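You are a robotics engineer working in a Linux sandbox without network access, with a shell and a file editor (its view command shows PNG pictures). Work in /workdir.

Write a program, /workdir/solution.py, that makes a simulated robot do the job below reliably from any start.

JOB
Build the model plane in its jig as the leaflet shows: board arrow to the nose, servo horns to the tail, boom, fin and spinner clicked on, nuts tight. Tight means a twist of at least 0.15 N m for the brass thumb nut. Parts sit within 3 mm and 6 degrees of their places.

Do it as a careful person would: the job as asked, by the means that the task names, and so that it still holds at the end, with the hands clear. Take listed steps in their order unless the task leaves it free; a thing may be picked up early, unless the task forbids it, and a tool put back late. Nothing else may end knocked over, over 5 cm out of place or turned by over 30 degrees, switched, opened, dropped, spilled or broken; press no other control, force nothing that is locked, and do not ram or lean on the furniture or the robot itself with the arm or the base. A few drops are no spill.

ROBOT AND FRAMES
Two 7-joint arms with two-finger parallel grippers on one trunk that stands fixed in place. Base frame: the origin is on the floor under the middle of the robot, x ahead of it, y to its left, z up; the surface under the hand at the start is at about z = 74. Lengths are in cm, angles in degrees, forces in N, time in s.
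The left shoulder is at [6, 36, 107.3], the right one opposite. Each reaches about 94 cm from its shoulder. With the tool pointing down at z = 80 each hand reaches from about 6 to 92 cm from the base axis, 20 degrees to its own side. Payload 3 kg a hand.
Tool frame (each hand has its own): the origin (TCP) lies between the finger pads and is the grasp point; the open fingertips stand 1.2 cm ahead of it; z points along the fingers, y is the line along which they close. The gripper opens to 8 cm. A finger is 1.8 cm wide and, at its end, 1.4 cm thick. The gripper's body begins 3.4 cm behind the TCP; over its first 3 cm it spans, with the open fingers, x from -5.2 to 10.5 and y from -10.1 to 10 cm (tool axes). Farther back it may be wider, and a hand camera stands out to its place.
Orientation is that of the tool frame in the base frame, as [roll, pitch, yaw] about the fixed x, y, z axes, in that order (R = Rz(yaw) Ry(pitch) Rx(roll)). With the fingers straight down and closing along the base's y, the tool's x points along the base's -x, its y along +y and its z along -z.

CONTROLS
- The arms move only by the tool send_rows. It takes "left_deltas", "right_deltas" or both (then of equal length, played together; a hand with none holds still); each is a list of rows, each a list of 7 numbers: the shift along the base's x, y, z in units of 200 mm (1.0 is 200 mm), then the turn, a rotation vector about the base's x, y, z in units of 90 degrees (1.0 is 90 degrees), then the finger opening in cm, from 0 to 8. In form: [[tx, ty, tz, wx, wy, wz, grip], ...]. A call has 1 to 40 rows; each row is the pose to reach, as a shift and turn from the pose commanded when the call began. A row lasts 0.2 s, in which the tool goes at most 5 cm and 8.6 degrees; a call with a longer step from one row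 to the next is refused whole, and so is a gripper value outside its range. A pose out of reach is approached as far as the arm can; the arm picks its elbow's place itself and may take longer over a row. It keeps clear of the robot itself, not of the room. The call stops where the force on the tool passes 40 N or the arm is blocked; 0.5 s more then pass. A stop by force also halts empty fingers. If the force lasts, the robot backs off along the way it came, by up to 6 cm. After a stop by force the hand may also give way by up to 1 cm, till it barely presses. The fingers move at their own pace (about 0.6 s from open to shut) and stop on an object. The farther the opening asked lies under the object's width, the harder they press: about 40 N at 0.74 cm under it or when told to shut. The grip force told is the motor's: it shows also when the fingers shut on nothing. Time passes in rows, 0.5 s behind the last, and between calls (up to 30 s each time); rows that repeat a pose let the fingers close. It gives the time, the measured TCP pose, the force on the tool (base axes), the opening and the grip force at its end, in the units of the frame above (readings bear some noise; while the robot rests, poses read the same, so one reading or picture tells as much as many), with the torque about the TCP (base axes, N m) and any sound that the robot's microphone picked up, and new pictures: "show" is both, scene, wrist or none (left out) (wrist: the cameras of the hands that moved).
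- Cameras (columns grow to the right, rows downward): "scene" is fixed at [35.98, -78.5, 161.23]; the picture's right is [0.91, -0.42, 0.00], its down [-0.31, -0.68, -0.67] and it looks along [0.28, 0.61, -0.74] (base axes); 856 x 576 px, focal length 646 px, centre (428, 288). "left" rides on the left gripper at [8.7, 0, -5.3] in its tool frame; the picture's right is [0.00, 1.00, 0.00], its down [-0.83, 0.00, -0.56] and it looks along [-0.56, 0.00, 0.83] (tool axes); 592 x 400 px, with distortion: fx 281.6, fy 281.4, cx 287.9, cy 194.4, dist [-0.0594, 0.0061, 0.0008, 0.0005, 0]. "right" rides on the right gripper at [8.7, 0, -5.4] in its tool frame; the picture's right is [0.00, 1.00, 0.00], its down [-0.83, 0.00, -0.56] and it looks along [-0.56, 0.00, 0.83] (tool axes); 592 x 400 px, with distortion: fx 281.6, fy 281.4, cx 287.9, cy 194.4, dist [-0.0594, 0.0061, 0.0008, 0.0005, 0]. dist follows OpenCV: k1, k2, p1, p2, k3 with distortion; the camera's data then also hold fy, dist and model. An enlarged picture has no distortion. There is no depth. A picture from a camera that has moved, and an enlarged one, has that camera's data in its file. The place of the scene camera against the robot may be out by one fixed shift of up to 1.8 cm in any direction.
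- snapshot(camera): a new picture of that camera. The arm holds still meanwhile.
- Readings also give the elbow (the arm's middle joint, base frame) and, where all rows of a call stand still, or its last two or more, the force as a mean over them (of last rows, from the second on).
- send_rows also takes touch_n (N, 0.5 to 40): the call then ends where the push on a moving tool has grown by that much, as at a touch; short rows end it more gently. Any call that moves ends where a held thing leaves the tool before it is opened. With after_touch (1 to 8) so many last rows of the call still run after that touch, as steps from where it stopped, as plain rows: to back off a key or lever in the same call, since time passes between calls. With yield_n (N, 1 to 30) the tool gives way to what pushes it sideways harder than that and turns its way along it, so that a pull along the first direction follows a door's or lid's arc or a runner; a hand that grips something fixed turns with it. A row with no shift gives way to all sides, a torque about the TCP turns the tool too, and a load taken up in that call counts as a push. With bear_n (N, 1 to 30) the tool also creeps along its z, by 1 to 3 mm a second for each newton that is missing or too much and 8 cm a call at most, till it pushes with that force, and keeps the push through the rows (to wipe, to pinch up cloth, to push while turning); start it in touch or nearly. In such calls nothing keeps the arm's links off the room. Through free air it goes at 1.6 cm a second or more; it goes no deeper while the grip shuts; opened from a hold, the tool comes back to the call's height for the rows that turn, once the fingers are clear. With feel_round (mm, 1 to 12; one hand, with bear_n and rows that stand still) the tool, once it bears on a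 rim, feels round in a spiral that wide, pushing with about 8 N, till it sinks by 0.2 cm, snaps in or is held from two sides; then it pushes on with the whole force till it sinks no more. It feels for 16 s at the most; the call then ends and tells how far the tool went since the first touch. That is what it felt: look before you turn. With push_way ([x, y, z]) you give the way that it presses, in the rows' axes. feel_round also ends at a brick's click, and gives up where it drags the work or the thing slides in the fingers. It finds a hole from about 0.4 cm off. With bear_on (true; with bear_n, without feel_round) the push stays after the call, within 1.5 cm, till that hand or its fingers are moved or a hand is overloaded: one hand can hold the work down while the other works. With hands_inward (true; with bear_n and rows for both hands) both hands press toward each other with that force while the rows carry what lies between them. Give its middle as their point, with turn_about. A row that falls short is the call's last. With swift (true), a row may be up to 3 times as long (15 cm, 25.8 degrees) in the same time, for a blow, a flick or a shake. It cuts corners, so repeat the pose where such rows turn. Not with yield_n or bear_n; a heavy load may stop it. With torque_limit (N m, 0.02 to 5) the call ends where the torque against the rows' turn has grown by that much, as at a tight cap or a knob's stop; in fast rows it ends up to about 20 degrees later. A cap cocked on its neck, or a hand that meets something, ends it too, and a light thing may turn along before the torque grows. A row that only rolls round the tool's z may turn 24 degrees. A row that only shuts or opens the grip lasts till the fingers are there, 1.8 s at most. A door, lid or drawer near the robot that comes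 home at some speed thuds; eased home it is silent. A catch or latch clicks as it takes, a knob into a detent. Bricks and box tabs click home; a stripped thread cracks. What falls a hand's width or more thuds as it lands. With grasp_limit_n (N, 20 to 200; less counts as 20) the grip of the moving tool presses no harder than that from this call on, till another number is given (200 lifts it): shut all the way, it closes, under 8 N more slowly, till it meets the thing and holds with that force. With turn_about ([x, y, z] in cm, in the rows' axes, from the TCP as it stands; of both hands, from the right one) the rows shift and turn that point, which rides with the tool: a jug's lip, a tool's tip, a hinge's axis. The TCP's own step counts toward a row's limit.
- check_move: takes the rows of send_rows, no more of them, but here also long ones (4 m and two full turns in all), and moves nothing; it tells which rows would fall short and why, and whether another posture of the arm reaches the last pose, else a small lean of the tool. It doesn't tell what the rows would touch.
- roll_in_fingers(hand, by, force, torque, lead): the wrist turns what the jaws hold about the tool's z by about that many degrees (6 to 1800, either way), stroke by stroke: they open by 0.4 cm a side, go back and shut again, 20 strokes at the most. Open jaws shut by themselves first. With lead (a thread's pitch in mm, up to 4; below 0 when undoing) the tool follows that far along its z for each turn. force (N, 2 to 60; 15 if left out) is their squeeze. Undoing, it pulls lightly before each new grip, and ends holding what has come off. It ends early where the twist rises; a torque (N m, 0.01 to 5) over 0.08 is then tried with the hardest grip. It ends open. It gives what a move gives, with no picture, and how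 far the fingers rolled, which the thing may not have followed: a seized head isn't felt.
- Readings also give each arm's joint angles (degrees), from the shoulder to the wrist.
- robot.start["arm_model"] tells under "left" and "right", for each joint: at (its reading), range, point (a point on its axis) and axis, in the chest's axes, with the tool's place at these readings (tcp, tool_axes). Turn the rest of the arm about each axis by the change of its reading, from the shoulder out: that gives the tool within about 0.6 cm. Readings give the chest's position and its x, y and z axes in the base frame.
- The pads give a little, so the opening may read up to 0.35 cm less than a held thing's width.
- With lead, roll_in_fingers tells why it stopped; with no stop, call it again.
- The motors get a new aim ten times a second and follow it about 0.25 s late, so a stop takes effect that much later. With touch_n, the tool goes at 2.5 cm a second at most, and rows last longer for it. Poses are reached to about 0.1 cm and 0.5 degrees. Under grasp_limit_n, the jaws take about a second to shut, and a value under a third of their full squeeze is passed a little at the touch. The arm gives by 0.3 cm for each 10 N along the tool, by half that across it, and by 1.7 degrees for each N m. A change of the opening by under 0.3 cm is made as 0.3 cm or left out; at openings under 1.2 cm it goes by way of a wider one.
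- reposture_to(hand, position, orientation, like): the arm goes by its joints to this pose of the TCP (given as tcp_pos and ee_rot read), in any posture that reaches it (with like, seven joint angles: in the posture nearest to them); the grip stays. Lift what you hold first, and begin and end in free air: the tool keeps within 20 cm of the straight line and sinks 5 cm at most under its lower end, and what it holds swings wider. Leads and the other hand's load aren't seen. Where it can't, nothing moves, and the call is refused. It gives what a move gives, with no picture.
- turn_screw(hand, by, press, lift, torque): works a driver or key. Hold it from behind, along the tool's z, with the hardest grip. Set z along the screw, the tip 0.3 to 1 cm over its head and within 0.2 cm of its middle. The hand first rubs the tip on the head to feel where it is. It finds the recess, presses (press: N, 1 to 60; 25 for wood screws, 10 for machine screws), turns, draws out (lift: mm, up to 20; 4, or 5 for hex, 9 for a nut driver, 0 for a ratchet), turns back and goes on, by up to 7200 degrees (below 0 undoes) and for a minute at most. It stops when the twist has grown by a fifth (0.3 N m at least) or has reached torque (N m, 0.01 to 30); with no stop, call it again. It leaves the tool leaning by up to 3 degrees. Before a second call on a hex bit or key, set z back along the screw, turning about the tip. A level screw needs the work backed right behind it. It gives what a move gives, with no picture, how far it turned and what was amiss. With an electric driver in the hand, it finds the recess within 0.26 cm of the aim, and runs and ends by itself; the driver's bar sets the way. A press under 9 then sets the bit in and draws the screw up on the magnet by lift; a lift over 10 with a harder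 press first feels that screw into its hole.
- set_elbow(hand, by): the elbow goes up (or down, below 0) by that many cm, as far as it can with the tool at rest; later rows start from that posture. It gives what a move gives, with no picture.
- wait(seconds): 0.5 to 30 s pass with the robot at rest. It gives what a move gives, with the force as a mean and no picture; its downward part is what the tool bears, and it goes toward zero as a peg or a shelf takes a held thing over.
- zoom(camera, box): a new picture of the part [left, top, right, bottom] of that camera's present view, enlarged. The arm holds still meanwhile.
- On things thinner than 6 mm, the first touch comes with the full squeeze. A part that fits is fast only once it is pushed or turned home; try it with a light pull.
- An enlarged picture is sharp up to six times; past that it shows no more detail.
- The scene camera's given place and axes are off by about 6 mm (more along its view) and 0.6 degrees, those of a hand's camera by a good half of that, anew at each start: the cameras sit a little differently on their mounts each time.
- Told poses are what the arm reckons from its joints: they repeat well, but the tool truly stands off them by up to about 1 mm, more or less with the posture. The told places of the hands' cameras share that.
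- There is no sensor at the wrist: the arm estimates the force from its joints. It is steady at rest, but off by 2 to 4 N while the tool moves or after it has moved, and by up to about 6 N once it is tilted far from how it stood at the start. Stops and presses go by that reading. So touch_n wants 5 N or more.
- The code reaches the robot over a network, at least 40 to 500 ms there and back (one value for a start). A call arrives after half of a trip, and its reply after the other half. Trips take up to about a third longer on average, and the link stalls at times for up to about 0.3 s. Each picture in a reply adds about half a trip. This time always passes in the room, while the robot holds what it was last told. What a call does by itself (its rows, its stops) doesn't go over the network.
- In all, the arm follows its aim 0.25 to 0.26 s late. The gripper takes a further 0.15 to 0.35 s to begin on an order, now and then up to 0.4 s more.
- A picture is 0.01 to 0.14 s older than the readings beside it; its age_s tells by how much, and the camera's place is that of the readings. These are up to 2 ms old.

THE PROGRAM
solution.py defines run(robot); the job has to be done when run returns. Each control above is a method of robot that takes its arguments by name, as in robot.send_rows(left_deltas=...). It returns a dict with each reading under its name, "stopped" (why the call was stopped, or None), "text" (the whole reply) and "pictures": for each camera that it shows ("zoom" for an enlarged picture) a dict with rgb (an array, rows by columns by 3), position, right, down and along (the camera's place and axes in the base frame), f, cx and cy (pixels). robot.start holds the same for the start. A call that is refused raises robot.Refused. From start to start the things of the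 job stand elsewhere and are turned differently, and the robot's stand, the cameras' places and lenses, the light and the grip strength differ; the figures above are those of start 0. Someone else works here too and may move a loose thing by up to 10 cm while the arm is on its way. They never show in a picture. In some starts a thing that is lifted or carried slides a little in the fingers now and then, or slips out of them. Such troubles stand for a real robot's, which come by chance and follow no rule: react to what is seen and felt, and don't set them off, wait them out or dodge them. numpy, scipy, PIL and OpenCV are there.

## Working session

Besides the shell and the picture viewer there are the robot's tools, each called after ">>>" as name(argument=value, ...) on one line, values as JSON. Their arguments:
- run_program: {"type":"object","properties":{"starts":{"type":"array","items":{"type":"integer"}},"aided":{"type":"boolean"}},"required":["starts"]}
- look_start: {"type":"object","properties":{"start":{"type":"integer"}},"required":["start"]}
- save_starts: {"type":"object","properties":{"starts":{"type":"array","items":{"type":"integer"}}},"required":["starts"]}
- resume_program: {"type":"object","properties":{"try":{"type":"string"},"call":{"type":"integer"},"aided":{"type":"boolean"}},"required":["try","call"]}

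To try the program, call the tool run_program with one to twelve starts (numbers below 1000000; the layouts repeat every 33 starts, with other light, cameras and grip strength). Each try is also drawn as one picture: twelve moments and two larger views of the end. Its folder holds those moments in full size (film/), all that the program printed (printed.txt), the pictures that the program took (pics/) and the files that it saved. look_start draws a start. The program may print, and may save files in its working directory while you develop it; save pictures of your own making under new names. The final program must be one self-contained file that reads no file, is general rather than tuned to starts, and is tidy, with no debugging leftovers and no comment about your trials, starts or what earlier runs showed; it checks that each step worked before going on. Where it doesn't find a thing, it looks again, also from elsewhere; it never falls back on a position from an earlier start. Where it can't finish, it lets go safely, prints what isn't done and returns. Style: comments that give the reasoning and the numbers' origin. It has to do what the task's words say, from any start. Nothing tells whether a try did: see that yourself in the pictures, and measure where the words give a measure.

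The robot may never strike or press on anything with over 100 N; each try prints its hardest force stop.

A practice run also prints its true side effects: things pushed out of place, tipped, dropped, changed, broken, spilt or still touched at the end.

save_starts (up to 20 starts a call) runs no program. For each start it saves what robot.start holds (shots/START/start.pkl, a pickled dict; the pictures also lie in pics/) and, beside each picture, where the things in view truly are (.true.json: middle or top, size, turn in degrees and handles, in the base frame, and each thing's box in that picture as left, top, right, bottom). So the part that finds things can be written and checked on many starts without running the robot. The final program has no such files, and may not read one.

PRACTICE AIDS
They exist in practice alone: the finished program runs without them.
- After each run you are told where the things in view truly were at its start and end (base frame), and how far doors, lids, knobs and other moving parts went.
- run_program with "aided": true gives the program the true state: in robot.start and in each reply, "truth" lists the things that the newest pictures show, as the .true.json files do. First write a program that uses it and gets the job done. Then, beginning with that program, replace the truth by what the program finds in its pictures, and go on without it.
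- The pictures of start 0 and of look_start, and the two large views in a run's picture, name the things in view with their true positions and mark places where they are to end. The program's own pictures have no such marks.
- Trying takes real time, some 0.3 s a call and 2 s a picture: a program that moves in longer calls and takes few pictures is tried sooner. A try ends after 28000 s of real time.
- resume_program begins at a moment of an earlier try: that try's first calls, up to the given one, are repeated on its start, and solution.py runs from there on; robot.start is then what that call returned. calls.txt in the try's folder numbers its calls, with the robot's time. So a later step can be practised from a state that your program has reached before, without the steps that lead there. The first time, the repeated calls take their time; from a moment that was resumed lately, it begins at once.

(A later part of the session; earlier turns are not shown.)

```bash
cd /workdir && cat src/g_grip.py src/i_plan.py
```

```text
# ----------------------------------------------------------------------------------------------
# Grips, and the room that the hand needs for them.
# ----------------------------------------------------------------------------------------------

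class Front:
    """How far ahead along z a shape reaches over each point of the xy plane, when it is grown by a margin."""

    def __init__(self, shape, grown, cell):
        self.cell, self.low = cell, shape.points.min(0)[:2] - grown - 2 * cell
        self.high, self.most = shape.points.max(0)[:2] + grown + 2 * cell, shape.points[:, 2].max() + grown
        xy = np.stack(np.meshgrid(*map(np.arange, self.low, self.high + cell, (cell, cell)), indexing="ij"), -1)
        self.z = np.full(xy.shape[:2], -np.inf, np.float32)
        for solid in shape.solids:
            rise = np.where(np.abs(solid.planes[:, 2]) < 1e-6, 1e-6, solid.planes[:, 2])
            meets = (grown - solid.planes[:, 3] - xy @ solid.planes[:, :2].T) / rise
            ahead, behind = meets[..., rise > 0].min(2), meets[..., rise < 0].max(2)
            self.z = np.where(ahead > behind, np.maximum(self.z, ahead), self.z)
        self.z[[0, -1]] = self.z[:, [0, -1]] = -np.inf

    def travel(self, x, y, z, sideways, most):
        """How far the shape can go along z, up to `most`, before it meets a point: for each shift along x."""
        near = (y > self.low[1]) & (y < self.high[1]) & (z < most + self.most) \
            & (x > self.low[0] + sideways[0]) & (x < self.high[0] + sideways[-1])
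        i = np.clip(((x[near] - sideways[:, None] - self.low[0]) / self.cell + 0.5).astype(int), 0, len(self.z) - 1)
        j = ((y[near] - self.low[1]) / self.cell + 0.5).astype(int)
        return (z[near] - self.z[i, j]).min(1, initial=most + 1)


class Margin:
    """The gaps to keep: from each open pad to the part, from the fingers and from the body to all else."""

    def __init__(self, pads, tips, body, cost):
        self.pads, self.tips, self.body, self.cost = pads, tips, body, cost

    @cached_property
    def fronts(self):
        return Front(FINGER, self.tips, 0.02), Front(PALM, self.body, 0.15)

    def travel(self, points, width, sideways, most, give=0.17):
        """How far the tool can go along its z among these points, while its fingers are free to open, and to
        squeeze till the pads have given."""
        x, y, z = points[points[:, 2] > -24].T
        beside = np.abs(y) - np.clip(np.abs(y) - 0.7, width / 2 - give, width / 2 + self.pads)
        return np.minimum(self.fronts[0].travel(x, beside, z, sideways, most), self.fronts[1].travel(x, y, z, sideways, most))


# A part on the table is known to about 1 mm; in the fuselage, the part itself guides the hand.
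TAKING = Margin(0.6, 0.3, 1.0, 0), Margin(0.3, 0.12, 0.5, 1.5)
LEAVING = Margin(0.35, 0.17, 0.8, 0), Margin(0.12, 0.08, 0.4, 1.0)
OWN = Margin(0.5, 0.1, 0.5, 0)


class Grip:
    """The tool's axes on a site of a part.  T is the tool's pose in the part's frame with the TCP midway between the
    site's faces; from there it may be shifted `sideways` (tool x) and `deeper` (tool z), at the `costs` of that grid.
    Where the pads stand askew to the faces, they need more `width` than the part's `thickness`."""

    def __init__(self, shape, site, T):
        axis, self.bounds, self.cost = site
        self.shape, self.axis, self.T, self.thickness = shape, axis, T, np.ptp(self.bounds[axis])
        wide, _, deep = np.abs(T[:3, :3].T) @ (np.ptp(self.bounds, axis=1) * (np.arange(3) != axis)) / 2
        self.askew = abs(T[axis, 1]) < 0.999
        self.sideways = np.linspace(-0.5, 0.5, 5) if self.askew else np.linspace(-1, 1, 15) * (wide + 0.3)
        self.deeper = np.arange(-deep - 0.9, deep + 0.3, 0.05)

    @cached_property
    def faces(self):
        """Points a mm apart on each of the two faces, in the tool's frame."""
        spans = [np.linspace(a, b, 2 + int((b - a) / 0.1) if b > a else 1) for a, b in self.bounds]
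        return apply(inv(self.T), [np.stack(np.meshgrid(*spans[:self.axis], face, *spans[self.axis + 1:]), -1).reshape(-1, 3)
                                   for face in self.bounds[self.axis]])

    @cached_property
    def width(self):
        return 2 * np.abs(self.faces[np.abs(self.faces[..., 0]) < 1.05 + self.sideways[-1], 1]).max(initial=self.thickness / 2)

    @cached_property
    def costs(self):
        sizes = np.delete(np.ptp(self.bounds, axis=1), self.axis)
        # The pad is 1.8 cm square and ends 1.2 cm ahead of the TCP; its outer mm isn't counted on.
        covered = np.min([(np.abs(x - self.sideways[:, None]) < 0.78).astype(float) @ (np.abs(z[:, None] - self.deeper - 0.3) < 0.8)
                          for x, _, z in self.faces.transpose(0, 2, 1)], 0)
        share = covered / self.faces.shape[1] / np.prod(np.minimum(1.6 / np.maximum(sizes, 1e-3), 1))
        costs = 3 * (1 - np.minimum(share, 1)) ** 2 + 0.25 * np.abs(self.sideways)[:, None] + 0.1 * np.abs(self.deeper + 0.3)
        free = OWN.travel(apply(inv(self.T), self.shape.cloud), self.width, self.sideways, self.deeper[-1], -OWN.tips - 0.04)
        return np.where((share > 0.28) & (self.deeper < free[:, None]) & (self.width < 7.4), self.cost + costs, np.inf)

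    def at(self, index):
        i, j = np.unravel_index(index, self.costs.shape)
        return self.T @ shift(self.sideways[i], 0, self.deeper[j])

    def crowding(self, T, points, table, margins):
        """Over the grid of shifts: the cost of the widest margin that fits, when the part has the pose T."""
        tool, costs = T @ self.T, np.full(self.costs.shape, np.inf)
        height = tool[2, 3] - table + tool[2, 0] * self.sideways[:, None] + tool[2, 2] * self.deeper
        local = None
        for margin in reversed(margins):
            tips = (FINGER.points + (0, self.width / 2 + margin.pads, 0)) * np.array([[(1, 1, 1)], [(1, -1, 1)]])
            lowest = min((tips @ tool[2, :3]).min() - min(margin.tips, 0.17), (PALM.points @ tool[2, :3]).min() - margin.body)
            fits = (height + lowest > 0) & np.isfinite(self.costs)
            if not fits.any():
                break
            local = (points - tool[:3, 3].astype(np.float32)) @ tool[:3, :3].astype(np.float32) if local is None else local
            costs[fits & (self.deeper < margin.travel(local, self.width, self.sideways, self.deeper[-1])[:, None])] = margin.cost
        return costs


# ----------------------------------------------------------------------------------------------
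# Choosing arm and grip for a part, and the stops on the table that it may need on its way.
# ----------------------------------------------------------------------------------------------

# From this far back along the tool the camera sees a part at 37 degrees to the fingers.
HOVER = 6.5


def lean(R):
    """The cost of tool axes: fingers straight down are best, and the line that they close along should be level."""
    down, tilt = np.degrees(np.arccos(np.clip(-R[..., 2, 2], -1, 1))), np.degrees(np.arcsin(np.minimum(np.abs(R[..., 2, 1]), 1)))
    return np.where((down < 92) & (tilt < 22), (down / 55) ** 2 + (tilt / 15) ** 2, np.inf)


class Stance:
    """An arm's way to stand at a part in the pose T: the margins' costs over a grip's shifts, and all other cost."""

    def __init__(self, T, crowding, cost):
        self.T, self.crowding, self.cost = T, crowding, cost


class Station:
    """Where a part is taken or left: any of some poses, which it leaves or enters by the shift `out`."""

    def __init__(self, bench, poses, obstacles, margins, out=3 * Z, upright=False, short=0.0):
        self.bench, self.poses, self.obstacles, self.margins = bench, np.array(poses), obstacles, margins
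        self.out, self.upright, self.short, self.known = out, upright, short, {}
        middle = self.poses[:, :3, 3].mean(0)
        self.points = obstacles.points[np.sum((obstacles.points - middle) ** 2, 1) < 34 ** 2]
        self.arms = [arm for arm in bench.arms if np.linalg.norm((middle - arm.chain.shoulder)[:2]) < 104]

    def leans(self, grip):
        costs = lean(self.poses @ grip.T)
        return np.where(costs < 1e-3, costs, np.inf) if self.upright else costs

    def stances(self, grip, arm):
        """The few best ways for that arm to stand here with that grip."""
        if grip not in self.known:
            self.known[grip] = [Stance(T, grip.crowding(T, self.points, self.bench.plane[2, 3], self.margins)
                                       + np.where(self.upright * grip.sideways, np.inf, 0)[:, None], cost)
                                for T, cost in zip(self.poses, self.leans(grip)) if cost < np.inf]
        if (grip, arm) not in self.known:
            found, other = [], self.bench.other(arm)
            for stance in self.known[grip]:
                costs = grip.costs + stance.crowding
                tool = stance.T @ grip.at(costs.argmin())
                if costs.min() < np.inf and np.linalg.norm((tool[:3, 3] - arm.chain.shoulder)[:2]) < 90:
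                    q, strain = arm.chain.posture(tool)
                    if strain < 8 and self.obstacles.arm_gap(arm.chain.balls(q), other.balls(other.parked)) > -0.5:
                        found.append((costs.min(), Stance(stance.T, stance.crowding, stance.cost + 0.4 * strain)))
            self.known[grip, arm] = [stance for _, stance in sorted(found, key=lambda f: f[0] + f[1].cost)[:5]]
        return self.known[grip, arm]

    def margin(self, cost):
        return next(margin for margin in self.margins if margin.cost == cost)


class Move:
    """One arm carries a part from `source` to `goal`, with the tool at `hold` in the part's frame."""

    def __init__(self, arm, grip, take, taken, put, left):
        costs = grip.costs + taken.crowding + left.crowding
        index = costs.argmin()
        self.cost = costs.flat[index] + taken.cost + left.cost
        if self.cost < np.inf:
            self.arm, self.grip, self.hold, self.source, self.goal = arm, grip, grip.at(index), taken.T, left.T
            self.take, self.put = take, put
            self.opening = min(grip.width + 2 * take.margin(taken.crowding.flat[index]).pads, 8)
            self.release = min(grip.width + 2 * put.margin(left.crowding.flat[index]).pads, 8)

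    def __lt__(self, other):
        return self.cost < other.cost

    def follow(self, T, q, shifted):
        """The pose and posture after a straight shift, or None if the arm can't follow it all the way."""
        for s in (0.25, 0.5, 0.75, 1):
            here, last = shift(*s * shifted) @ T, q
            q = None if last is None else self.arm.chain.posture(here, last)[0]
            if q is None or np.abs(q - last).max() > 30:
                return None
        return here, q

    def comes_and_goes(self, bench, taking, leaving):
        """Whether the empty hand gets to the part, by way of its `hover`, and away from it afterwards."""
        arm, parked = self.arm, (self.arm.parking, self.arm.parked)
        self.hover, back = self.follow(*taking, -HOVER * taking[0][:3, 2]), self.follow(*leaving, -HOVER / 2 * leaving[0][:3, 2])
        return bool(self.hover and back
                    and bench.route(arm, parked, self.hover, self.take.obstacles.beside(self.grip.shape, self.source), 8)
                    and bench.route(arm, back, parked, self.put.obstacles.beside(self.grip.shape, self.goal), self.release))

    def works(self, bench):
        """Follows the whole move through, and keeps the pose and posture `above` its goal."""
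        taking, leaving = ((T, self.arm.chain.posture(T)[0]) for T in (self.source @ self.hold, self.goal @ self.hold))
        self.above = self.follow(*leaving, self.put.out)
        return bool(self.above and self.comes_and_goes(bench, taking, leaving) and bench.route(
            self.arm, taking, self.above, self.take.obstacles, self.grip.width, (self.grip.shape, inv(self.hold))))

    def swept(self):
        """The poses that the tool and the part go through near where the part lies."""
        return [self.source @ self.hold @ shift(0, 0, -back) for back in np.linspace(0, HOVER, 5)], [self.source]


class Drag(Move):
    """A move that draws a part along just over the table.  The jaws may stand askew, and then turn it as they shut."""

    LIFT = 0.25

    def __init__(self, arm, grip, take, taken):
        super().__init__(arm, grip, take, taken, take, taken)
        tool, site = self.source @ self.hold, apply(self.source, grip.T[:3, 3])
        across = self.source[:3, grip.axis] * np.sign(grip.T[grip.axis, 1])
        self.turned = shift(*site) @ turn(Z, np.degrees(swing(Z, across, tool[:3, 1]))) @ shift(*-site) @ self.source

    def swept(self):
        way = (self.goal - self.source)[:3, 3]
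        shifts = [shift(*s * way + self.LIFT * Z) for s in np.linspace(0, 1, 2 + int(np.linalg.norm(way)))]
        return ([S @ self.source @ self.hold for S in shifts] + super().swept()[0],
                [S @ T for S in shifts for T in (self.source, self.turned)])

    def works(self, bench):
        obstacles, (tools, poses) = self.take.obstacles, self.swept()
        if any(obstacles.gap(self.grip.shape, T) < (0.1 if k > 3 else -0.1) for k, T in enumerate(poses)) \
                or any(np.any(np.less(obstacles.hand_gaps(T, self.opening), (0.1, 0.4))) for T in tools[1:]):
            return False
        taking = self.source @ self.hold, self.arm.chain.posture(self.source @ self.hold)[0]
        leaving = self.follow(*taking, (self.goal - self.source)[:3, 3])
        return bool(leaving) and self.comes_and_goes(bench, taking, leaving)


def moves(kind, take, put):
    """The moves from one station to another, about in the order of their cost."""
    bounds = [(grip.cost + take.leans(grip).min() + put.leans(grip).min(), grip) for grip in kind.grips]
    waiting = []
    for bound, grip in sorted((b for b in bounds if b[0] < np.inf), key=lambda b: b[0]):
        # What a grip costs beyond this bound is seldom under 0.5.
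        while waiting and waiting[0].cost < bound + 0.5:
            yield heapq.heappop(waiting)
        for arm in take.arms:
            if arm in put.arms and grip.costs.min() < np.inf:
                for taken in take.stances(grip, arm):
                    for move in (Move(arm, grip, take, taken, put, left) for left in put.stances(grip, arm)):
                        if move.cost < np.inf:
                            heapq.heappush(waiting, move)
    yield from sorted(waiting)


class Planner(Bench):
    def __init__(self, robot):
        super().__init__(robot)
        self.steps, spare = leaflet_steps(), list(self.parts)
        for step in self.steps:
            step.part = spare.pop([part.kind for part in spare].index(step.kind))

    def target(self, step):
        """Where the step's part belongs, and the way out from there."""
        base = self.plane if step.on is None else step.on.part.T if step.on.part.mounted else self.target(step.on)[0]
        return base @ step.place, base[:3, :3] @ step.out

    def coming(self, steps):
        """The parts of those steps that are still to do, as they will stand."""
        return [(step.kind.shape, self.target(step)[0]) for step in steps if not step.part.mounted]

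    def source(self, part, T, obstacles):
        return Station(self, [T @ S for S in part.kind.alike], obstacles, TAKING)

    def seat(self, step, obstacles, short=0.0):
        """The station at the step's place, or `short` of it for a grip that can't go the whole way."""
        T, out = self.target(step)
        return Station(self, [shift(*short * out) @ T @ S for S in step.kind.alike], obstacles, LEAVING,
                       (step.lead + 1 - short) * out, step.fix == "thread", short)

    def spots(self, part):
        """Free places on the table, best first: in easy reach of both arms, and away from the plane as it will be."""
        things = Obstacles(self.plane, self.things(part) + self.coming(self.steps))
        spots = apply(self.plane, list(itertools.product(np.arange(-46, 40, 2.0), np.arange(-36 + part.shape.radius, 20, 2), [0])))
        free = cKDTree(things.points[:, :2]).query(spots[:, :2])[0] - part.shape.radius
        reach = np.array([np.linalg.norm((spots - arm.chain.shoulder)[:, :2], axis=1) for arm in self.arms])
        costs = np.maximum(reach.max(0) - 62, 0) / 8 + np.maximum(45 - reach.min(0), 0) / 6 + np.maximum(9 - free, 0) / 2 \
            + np.linalg.norm(spots - part.T[:3, 3], axis=1) / 60
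        chosen = []
        for spot in spots[np.argsort(costs)][(free > 2)[np.argsort(costs)]]:
            if len(chosen) < 2 and all(np.linalg.norm(spot - other) > 12 for other in chosen):
                chosen.append(spot)
        return chosen

    def stops(self, part, obstacles):
        """Stations on the table, for each way that the part can lie.  The hand can turn a part by some 85 degrees
        between two stops, so the part may also be left on an edge, to rock the last 14 degrees by itself."""
        stations, table = [], self.plane[2, 3]
        for spot in self.spots(part):
            for rest in part.kind.rests:
                centred = shift(*-apply(rest, part.shape.middle)[:2]) @ rest
                tilts = [turn(axis, 14 * s) for axis in (X, Y) for s in SIDES]
                for count, rocks in ((18, [np.eye(4)]), (8, tilts))[:1 + (rest[2, :3] @ part.T[2, :3] < 0.7)]:
                    poses = [part.kind.grounded(shift(*spot) @ S @ rock @ centred, table) for S in spins(count) for rock in rocks]
                    stations.append(Station(self, poses, obstacles, LEAVING[:1]))
        return stations

    def onward(self, part, take, via, seats, count, limit):
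        """The first move of a way to one of the seats by `count` of the stops, whose last move costs under the limit."""
        if not count:
            for seat in seats:
                cheap = itertools.takewhile(lambda move: move.cost < limit, moves(part.kind, take, seat))
                sound = (move for move in cheap if move.cost + 3 * move.grip.cost < limit)
                for move in itertools.islice(sound, 12):
                    if move.works(self):
                        return move
            return None
        for stop in via:
            tried = []
            for move in itertools.islice(moves(part.kind, take, stop), 80):
                if len(tried) < 5 and time.process_time() < self.patience \
                        and not any(part.kind.same(move.goal, goal, 1, 50) for goal in tried) and move.works(self):
                    tried.append(move.goal)
                    there = self.source(part, part.kind.settled(move.goal, self.plane[2, 3]), (stop if count > 1 else seats[0]).obstacles)
                    if self.onward(part, there, via, seats, count - 1, limit):
                        return move
        return None

    def plan(self, step, away=False):
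        """The next move for the step's part and whether it mounts it, as things will stand at the step's turn.
        With `away`, the part has to leave its place now."""
        part, earlier = step.part, self.steps[:self.steps.index(step)]
        now = self.obstacles(part)
        then = Obstacles(self.plane, self.things(part, *[s.part for s in earlier if not s.part.mounted]) + self.coming(earlier))
        seats = [self.seat(step, then, short) for short in (0, 0.55) if step.lead > short + 0.5 and not (short and step.fix == "thread")]
        # A part that lies where the plane will grow has to go elsewhere first.
        ahead = self.coming(earlier)
        in_way = away or ahead and Obstacles(self.plane, ahead).gap(part.shape, part.T) < 1.5
        takes, via = (self.source(part, part.T, then), self.source(part, part.T, now)), self.stops(part, now)
        # A stop on the table is worth it where it leads to a much better hold.
        for count, limit in ((0, 5), (1, 5), (0, 14), (1, 14), (2, 14)):
            self.patience = time.process_time() + 12
            move = (count or not in_way) and self.onward(part, takes[count > 0], via, seats, count, limit)
            if move:
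                return move, not count
        # What lies upside down is first turned onto its side.
        for stop in via if part.T[2, 2] < -0.7 else ():
            for move in itertools.islice(moves(part.kind, takes[1], stop), 12) if abs(stop.poses[0][2, 2]) < 0.5 else ():
                if move.works(self):
                    return move, False
        return self.drag(part, takes[1]), False

    def drag(self, part, take):
        """A way to draw a part that no grip can lift to where the hand has room and reach for it, or None."""
        things = Obstacles(self.plane, self.things(part))
        # The gripper's body comes down to 4 cm over the table and reaches 10.3 cm to each side.
        tall, every = (cKDTree(things.points[things.points[:, 2] > self.plane[2, 3] + z, :2]) for z in (3.7, -1))
        shifts = np.vstack([np.zeros(3)] + [ring(0, 0, 0, r, 24) for r in (3, 6, 9, 13, 17)])
        middles, outline = apply(part.T, part.shape.middle) + shifts, apply(part.T, part.shape.cloud)[::5]
        reach = np.min([np.linalg.norm((middles - arm.chain.shoulder)[:, :2], axis=1) for arm in self.arms], 0)
        costs = np.maximum(12 - tall.query(middles[:, :2])[0], 0) / 2 + np.maximum(reach - 75, 0) / 2 + np.maximum(35 - reach, 0) \
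            + np.maximum(3 - every.query((outline + shifts[:, None])[..., :2])[0].min(1), 0) + np.linalg.norm(shifts, axis=1) / 15
        goals = [shift(*shifts[k]) for k in np.argsort(costs) if costs[k] < costs[0] - 0.5 and self.on_table(middles[k])
                 and all(things.gap(part.shape, shift(*s * shifts[k] + Drag.LIFT * Z) @ part.T) > 0.05
                         for s in np.linspace(1, 0, 12, endpoint=False))]
        self.patience = time.process_time() + 60
        # The better half of the places is worth a search through all the pinches.
        for some in filter(None, (goals[:len(goals) // 2:1 + len(goals) // 30], goals[len(goals) // 2::1 + len(goals) // 20])):
            for grip in part.kind.pinches(part.T[2, :3]) if time.process_time() < self.patience else ():
                for arm in take.arms if take.leans(grip).min() < np.inf and grip.costs.min() < np.inf else ():
                    for move in (Drag(arm, grip, take, taken) for taken in take.stances(grip, arm)[:2]):
                        for goal in some:
                            move.goal = goal @ move.source
                            if move.works(self):
                                return move
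        return None

    def second_grip(self, step):
        """A move that takes the step's part where it stands, not quite home, with room to push it on."""
        part, (T, out), obstacles = step.part, self.target(step), self.obstacles(step.part)
        proud = (part.T - T)[:3, 3] @ out
        for short in (0, 0.15, 0.55) if proud > 0.8 else (0, 0.15):
            seat = self.seat(step, obstacles, short)
            for move in itertools.islice((m for m in moves(part.kind, seat, seat) if m.source is m.goal), 12):
                if move.works(self):
                    move.source = shift(*(proud - short) * out) @ move.goal
                    return move
        return None

    def blockers(self, step, staying):
        """The steps of the loose parts that leave the hand no room at this step's part."""
        near = {other: other.part.T for other in self.steps if other is not step and other not in staying
                and not other.part.mounted and other.part.T is not None
                and np.linalg.norm((other.part.T - step.part.T)[:3, 3]) < 20 + other.kind.shape.radius}
        for other in near:
            other.part.T = None
        move, _ = self.plan(step, away=True)
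        for other, T in near.items():
            other.part.T = T
        if move is None:
            return []
        tools, poses = move.swept()
        gaps = {}
        for other, T in near.items():
            thing = Obstacles(self.plane, [(other.kind.shape, T)])
            gaps[other] = min(*(min(thing.hand_gaps(tool, move.opening)) for tool in tools),
                              *(thing.gap(step.kind.shape, place) for place in poses))
        return sorted(gaps, key=gaps.get)[:1]
```

```bash
cd /workdir && cat src/j_job.py
```

```text
# ----------------------------------------------------------------------------------------------
# The job: taking parts, setting them down or in place, and checking each of these.
# ----------------------------------------------------------------------------------------------

class Job(Planner):
    def take_stock(self):
        """Finds the jig, the leaflet and the parts, and how the cameras truly sit."""
        self.plane = self.find_jig([Picture(self.robot.start["pictures"][arm.side], arm.camera, fingers(arm.tool, arm.gap))
                                    for arm in self.arms])
        # Nothing on the bench is higher than the leaflet's 25 cm, so these moves need no map.
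        for x, y, z in ((46, 24, 112), (38, 26, 122), (56, 28, 116)):
            if self.plane is None:
                for arm, s in zip(self.arms, (1, -1)):
                    T = shift(x, s * y, z) @ DOWN
                    arm.swing_to(arm.chain.posture(T)[0], T)
                self.plane = self.find_jig([arm.picture() for arm in self.arms])
        if self.plane is None:
            raise Trouble("the jig wasn't found")
        pictures = []
        for round in range(3):
            pictures += self.survey(round)
            if self.calibrate(pictures):
                self.leaflet = self.find_leaflet(pictures)
                self.locate([part for part in self.parts if part.T is None], pictures, dropped=round > 0)
                if self.leaflet is not None and all(part.T is not None for part in self.parts):
                    return
        if self.leaflet is None:
            raise Trouble("the fuselage and the leaflet didn't both show clearly")

    def views(self, arm, part, T, near):
        """Pictures of a part in the pose T: a close one round the point `near`, and a whole one if the part is large."""
        if part.shape.radius < 4:
            return [arm.picture(apply(T, part.shape.middle), part.shape.radius + 0.3)]
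        return [arm.picture(near, 3.0), arm.picture()]

    def search(self, part):
        """Looks for a part that isn't where it was thought to be: round where it was last, then all over the table."""
        if part.last_seen is not None:
            near, pictures = np.r_[part.last_seen[:2], self.plane[2, 3]], []
            arm = min(self.arms, key=lambda arm: np.linalg.norm(arm.chain.shoulder - near))
            self.park(self.other(arm))
            arm.jaws(8)
            for angle in (0, 70, -70):
                side = apply(turn(Z, angle), unit((arm.chain.shoulder - near) * (1, 1, 0)))
                if self.look_from(arm, near + 28 * Z + 10 * side, near, side):
                    pictures.append(arm.picture())
                    if len(pictures) > 1 and self.locate([part], pictures, dropped=True):
                        return
        if not any(self.locate([part], self.survey(round), dropped=True) for round in range(3)):
            raise Failure(f"the {part.kind.name} wasn't found")

    def sight(self, arm, part, move, T, slack):
        """The pose of a part that is about to be taken, from a close look; it was thought to be T."""
        site = move.grip.T[:3, 3]
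        fit = self.settle(part, T, self.views(arm, part, T, apply(T, site)), slack)
        self.log("  sight", f"{fit.support:.2f}/{fit.count}", fit.moved[:3], np.degrees(fit.moved[3:]))
        if fit.support < 0.45:
            part.lose(apply(T, part.shape.middle))
            raise Trouble("it isn't where it was")
        if part.kind.round and abs(T[2, 2]) > 0.7:
            # A round part shows no turn about its axis.
            fit.T = shift(*(apply(fit.T, site) - apply(T, site))) @ T
        part.T = part.kind.grounded(part.kind.nearest(fit.T, T), apply(T, part.shape.points)[:, 2].min())
        if not part.kind.same(part.T, T, 0.8 * slack, 10 * slack):
            raise Trouble("it has moved a little")
        return part.T

    def take(self, part, move):
        """Grips a part.  As it may be moved meanwhile, it is looked at again just before the jaws shut."""
        arm, site = move.arm, move.grip.T[:3, 3]
        self.park(self.other(arm))
        self.travel(arm, *move.hover)
        arm.jaws(move.opening)
        tool = self.sight(arm, part, move, move.source, 0.5) @ move.hold
        arm.go(tool @ shift(0, 0, -3.0))
        left = np.linalg.norm(arm.feel(tool, 8, 0.4))
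        if left > 0.25:
            raise Trouble(f"the hand touched something {left:.1f} cm early")
        self.sight(arm, part, move, part.T, 0.35)
        arm.shut(20 if move.grip.askew else part.kind.squeeze)
        self.log("  shut", "gap %.2f of %.2f" % (arm.gap, move.grip.width), arm.reply[arm.side + "_grasp_force"])
        # The pads give by up to 0.35 cm, and a round part sinks into their grooves.
        if not move.grip.thickness - 0.55 < arm.gap < move.grip.width + 0.15:
            raise Trouble(f"the jaws shut to {arm.gap:.1f} cm, not {move.grip.thickness:.1f} cm")
        # Shutting centres the part between the pads and turns its faces square to them.
        off = apply(inv(arm.tool) @ part.T, site) - apply(inv(move.hold), site)
        part.in_hand = shift(*off * (1, 0, 1)) @ inv(move.hold)

    def check_hold(self, arm, part, pictures):
        """Measures how the part sits in the fingers.  It can slide along the pads and turn about their normal."""
        T, others = arm.tool @ part.in_hand, self.things(part)
        firm = Fit(part.shape, T, pictures, (0.07, 0.06, 0.07, 0.7, 1.0, 0.7), 0.25, arm.tool, arm.tool[:3, 3], others)
        slid = Fit(part.shape, T, pictures, (0.5, 0.06, 0.5, 1.0, 10, 1.0), 1.0, arm.tool, arm.tool[:3, 3], others)
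        fit = slid if slid.support > firm.support + 0.06 else firm
        self.log("  hold", f"{firm.support:.2f} {slid.support:.2f}/{firm.count}", firm.moved[:3], np.degrees(firm.moved[3:]), slid.moved[:3], np.degrees(slid.moved[3:]))
        if fit.support < 0.4:
            raise Trouble("it doesn't show in the fingers as it should")
        part.in_hand = inv(arm.tool) @ fit.T

    def base_seen(self, step, pictures, part_pose):
        """How far off these pictures show what the step's part goes on: this takes out the arm's own error."""
        base, where = step.on and step.on.part, self.target(step)[0][:3, 3]
        shape, T = (base.shape, base.T) if base else (FUSELAGE, self.plane)
        others = [thing for thing in self.things(step.part, base) if thing[0] is not shape] + [(step.kind.shape, part_pose)]
        fit = Fit(shape, T, pictures, (0.12, 0.12, 0.1, *[0.7 if base else 0.2] * 3), 0.3, pivot=where, others=others)
        self.log("  base", f"{fit.support:.2f}/{fit.count}", fit.moved[:3], np.degrees(fit.moved[3:]), np.sqrt(np.diag(fit.covariance))[:3] * 10)
        return fit.T @ inv(T) if fit.support > 0.35 else np.eye(4)

    def let_go(self, arm, part, opening):
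        part.T, part.in_hand = arm.tool @ part.in_hand, None
        arm.jaws(opening)
        arm.go(arm.aim @ shift(0, 0, -HOVER / 2), 0.6)

    def set_down(self, part, move, T):
        """Sets the held part down on the table, in about the pose T."""
        arm = move.arm
        self.travel(arm, shift(0, 0, 3) @ T @ move.hold, part=part)
        self.check_hold(arm, part, self.views(arm, part, arm.tool @ part.in_hand, arm.tool[:3, 3]))
        tool = part.kind.grounded(T @ move.hold @ part.in_hand, self.plane[2, 3] + 0.04) @ inv(part.in_hand)
        arm.go(shift(0, 0, 0.8) @ tool, 1.0)
        left = arm.feel(tool)
        self.log("  down", left)
        self.let_go(arm, part, move.release)
        part.T = part.kind.settled(part.T, self.plane[2, 3])

    def draw_out(self, part, move):
        """Draws the held part along, lets it go, and looks how it lies then."""
        arm = move.arm
        arm.go(shift(0, 0, move.LIFT) @ arm.aim)
        left = arm.feel(move.goal @ inv(move.source) @ arm.aim, 8, 0.6)
        self.log("  drawn", left)
        arm.feel(shift(0, 0, -move.LIFT) @ arm.aim)
        self.let_go(arm, part, move.release)
        self.travel(arm, arm.parking, arm.parked)
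        part.lose(apply(part.T, part.shape.middle))
        self.search(part)

    def insert(self, step, move):
        """Brings the held part onto its pegs or into its pocket, aiming by pictures that show both."""
        arm, part = move.arm, step.part
        seat, out = self.target(step)
        self.travel(arm, *move.above, part=part)
        for attempt in range(3):
            pictures = self.views(arm, part, arm.tool @ part.in_hand, arm.tool[:3, 3])
            pictures += [arm.picture(seat[:3, 3] + step.lead / 2 * out, 4.5)] if len(pictures) < 2 else []
            self.check_hold(arm, part, pictures)
            goal = self.base_seen(step, pictures, arm.tool @ part.in_hand) @ move.goal
            tool, way = goal @ inv(part.in_hand), np.linalg.norm(move.put.out) - 1
            arm.go(shift(*(way + 0.4) * out) @ tool, 0.4)
            left = -arm.feel(tool) @ out
            self.log("  in", "left %.2f of %.2f" % (left, way), arm.force, (arm.reply["stopped"] or "")[:60], arm.clicked)
            if left > 0.15 and step.fix != "thread":
                arm.bear(-out, 12, **({"feel_round": 3} if left > way - 0.45 else {}))
                left = (arm.tool - tool)[:3, 3] @ out
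                self.log("  on", "left %.2f" % left, apply(inv(tool), arm.tool[:3, 3]), arm.force, arm.clicked, said(arm))
            # A nut sinks 0.4 cm over the stud's tip before it meets the thread.
            if left < way - (0.25 if step.fix == "thread" else 0.45):
                return
            arm.go(shift(*(way + 1) * out) @ tool, 0.5)
        raise Trouble("it doesn't go in")

    def press(self, arm, step):
        """Pushes the held part home; one that has to click, harder each time till it does."""
        for newtons in (14, 22, 30) if step.fix == "click" else (8,):
            if not arm.clicked:
                arm.bear(-self.target(step)[1], newtons)
                self.log("  press", newtons, arm.tool[:3, 3], arm.force, said(arm))

    def tighten(self, arm):
        """Runs a nut down its 1 mm thread.  0.25 N m leaves room for the wrist's error over the 0.15 asked for."""
        for _ in range(6):
            reply = arm.call("roll_in_fingers", hand=arm.side, by=1800, force=15, torque=0.25, lead=1.0)
            arm.aim, arm.opening = arm.tool, arm.gap
            self.log("  roll", arm.tool[:3, 3], arm.gap, said(arm))
            if reply["stopped"]:
                return "torque asked" in reply["stopped"]
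        return False

    def check_seat(self, arm, step):
        """Looks at the part in its place, and returns how far out it stands along its way in."""
        part, (seat, out) = step.part, self.target(step)
        pictures = self.views(arm, part, part.T, seat[:3, 3])
        pictures += [arm.picture(seat[:3, 3], 4.5)] if len(pictures) < 2 else []
        drift = self.base_seen(step, pictures, part.T)
        seat = drift @ part.kind.nearest(seat, part.T)
        axes = pose(np.c_[unit(np.cross(self.plane[:3, 1], out)), self.plane[:3, 1], out], (0, 0, 0))
        others = [(shape, drift @ T) for shape, T in self.things(part)]
        fit = Fit(part.shape, seat, pictures, (0.06, 0.06, 0.4, 1.5, 1.5, 1.5), 0.7, axes, seat[:3, 3], others)
        self.log("  seat", f"{fit.support:.2f}/{fit.count}", fit.moved[:3], np.degrees(fit.moved[3:]))
        if fit.support < 0.4:
            part.lose(seat[:3, 3])
            raise Trouble("it doesn't show in its place")
        part.T = inv(drift) @ fit.T
        return fit.moved[2]

    def mount(self, step, move):
        """Puts the held part in its place, or pushes it on there, and checks that it is home and fast."""
        arm, part = move.arm, step.part
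        arm.clicked = False
        if not part.pushes:
            self.insert(step, move)
        if step.fix == "thread":
            fast = self.tighten(arm)
        else:
            if part.pushes or step.fix == "click" and not move.put.short:
                self.press(arm, step)
            fast = arm.clicked and step.fix == "click"
        part.pushes += 1
        self.let_go(arm, part, move.release)
        proud = self.check_seat(arm, step)
        # The task allows 0.3 cm; a picture tells the depth to about 0.1.
        if fast and proud > 0.4:
            raise Failure(f"the {part.kind.name} is stuck {proud:.1f} cm short of its place")
        part.mounted = fast or step.fix is None and proud < 0.22

    def advance(self, step, mounting, waiting=()):
        """Brings the step's part to where it can be mounted from and, if asked to, mounts it.
        If other steps are `waiting` for the room that the part takes up, it only goes out of their way."""
        part = step.part
        for _ in range(12):
            if part.T is None:
                self.search(part)
            # What doesn't go home when it is pushed on twice is taken out and put in anew.
            move, last = part.pushes in (1, 2) and self.second_grip(step), True
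            if not move:
                part.pushes = 0
                move, last = self.plan(step, away=bool(waiting))
            if move is None:
                blockers = self.blockers(step, waiting)
                self.log(step.kind.name, "blocked by", [other.kind.name for other in blockers])
                if not blockers:
                    raise Failure(f"the {part.kind.name} lies where no hand can take it")
                self.advance(blockers[0], False, (*waiting, step))
                continue
            if last and not mounting:
                return
            self.log(step.kind.name, "mount" if last else "drag %s" % (move.goal - move.source)[:2, 3] if isinstance(move, Drag) else "stop", describe(move))
            try:
                self.take(part, move)
                if last:
                    self.mount(step, move)
                elif isinstance(move, Drag):
                    self.draw_out(part, move)
                else:
                    self.set_down(part, move, move.goal)
                self.checkpoint()
                if part.mounted or waiting:
                    return
            except Trouble as trouble:
                print(f"{part.kind.name}: {trouble}")
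                self.log("  TROUBLE", trouble)
                self.recover(part, move)
                self.checkpoint()
        raise Failure(f"the {part.kind.name} gave trouble time after time")

    def recover(self, part, move):
        """After a trouble: a part that is still held goes back to the table, and a lost one is looked for."""
        arm = move.arm
        if part.in_hand is None:
            arm.jaws(move.opening)
            if np.linalg.norm((arm.tool - move.source @ move.hold)[:3, 3]) < HOVER - 1:
                arm.go(move.hover[0], 0.8)
            return
        if arm.gap > 0.5:
            try:
                T, table = move.source, self.plane[2, 3]
                if apply(T, part.shape.points)[:, 2].min() > table + 0.3:
                    T = part.kind.grounded(shift(*self.spots(part)[0] - apply(T, part.shape.middle)) @ T, table)
                part.pushes = 0
                return self.set_down(part, move, T)
            except Trouble:
                if arm.gap > 0.5:
                    raise
        part.lose(arm.tool[:3, 3])

    def build(self):
        for k, step in enumerate(self.steps):
            if not step.part.mounted:
                # From the boom on, the plane overhangs the table: first clear away what would be caught under it.
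                for later in self.steps[k + 1:] if step.kind is BOOM else ():
                    self.advance(later, False)
                    self.checkpoint()
                self.advance(step, True)

    def finish(self):
        for arm in self.arms:
            self.park(arm)

    def checkpoint(self):
        pass
```

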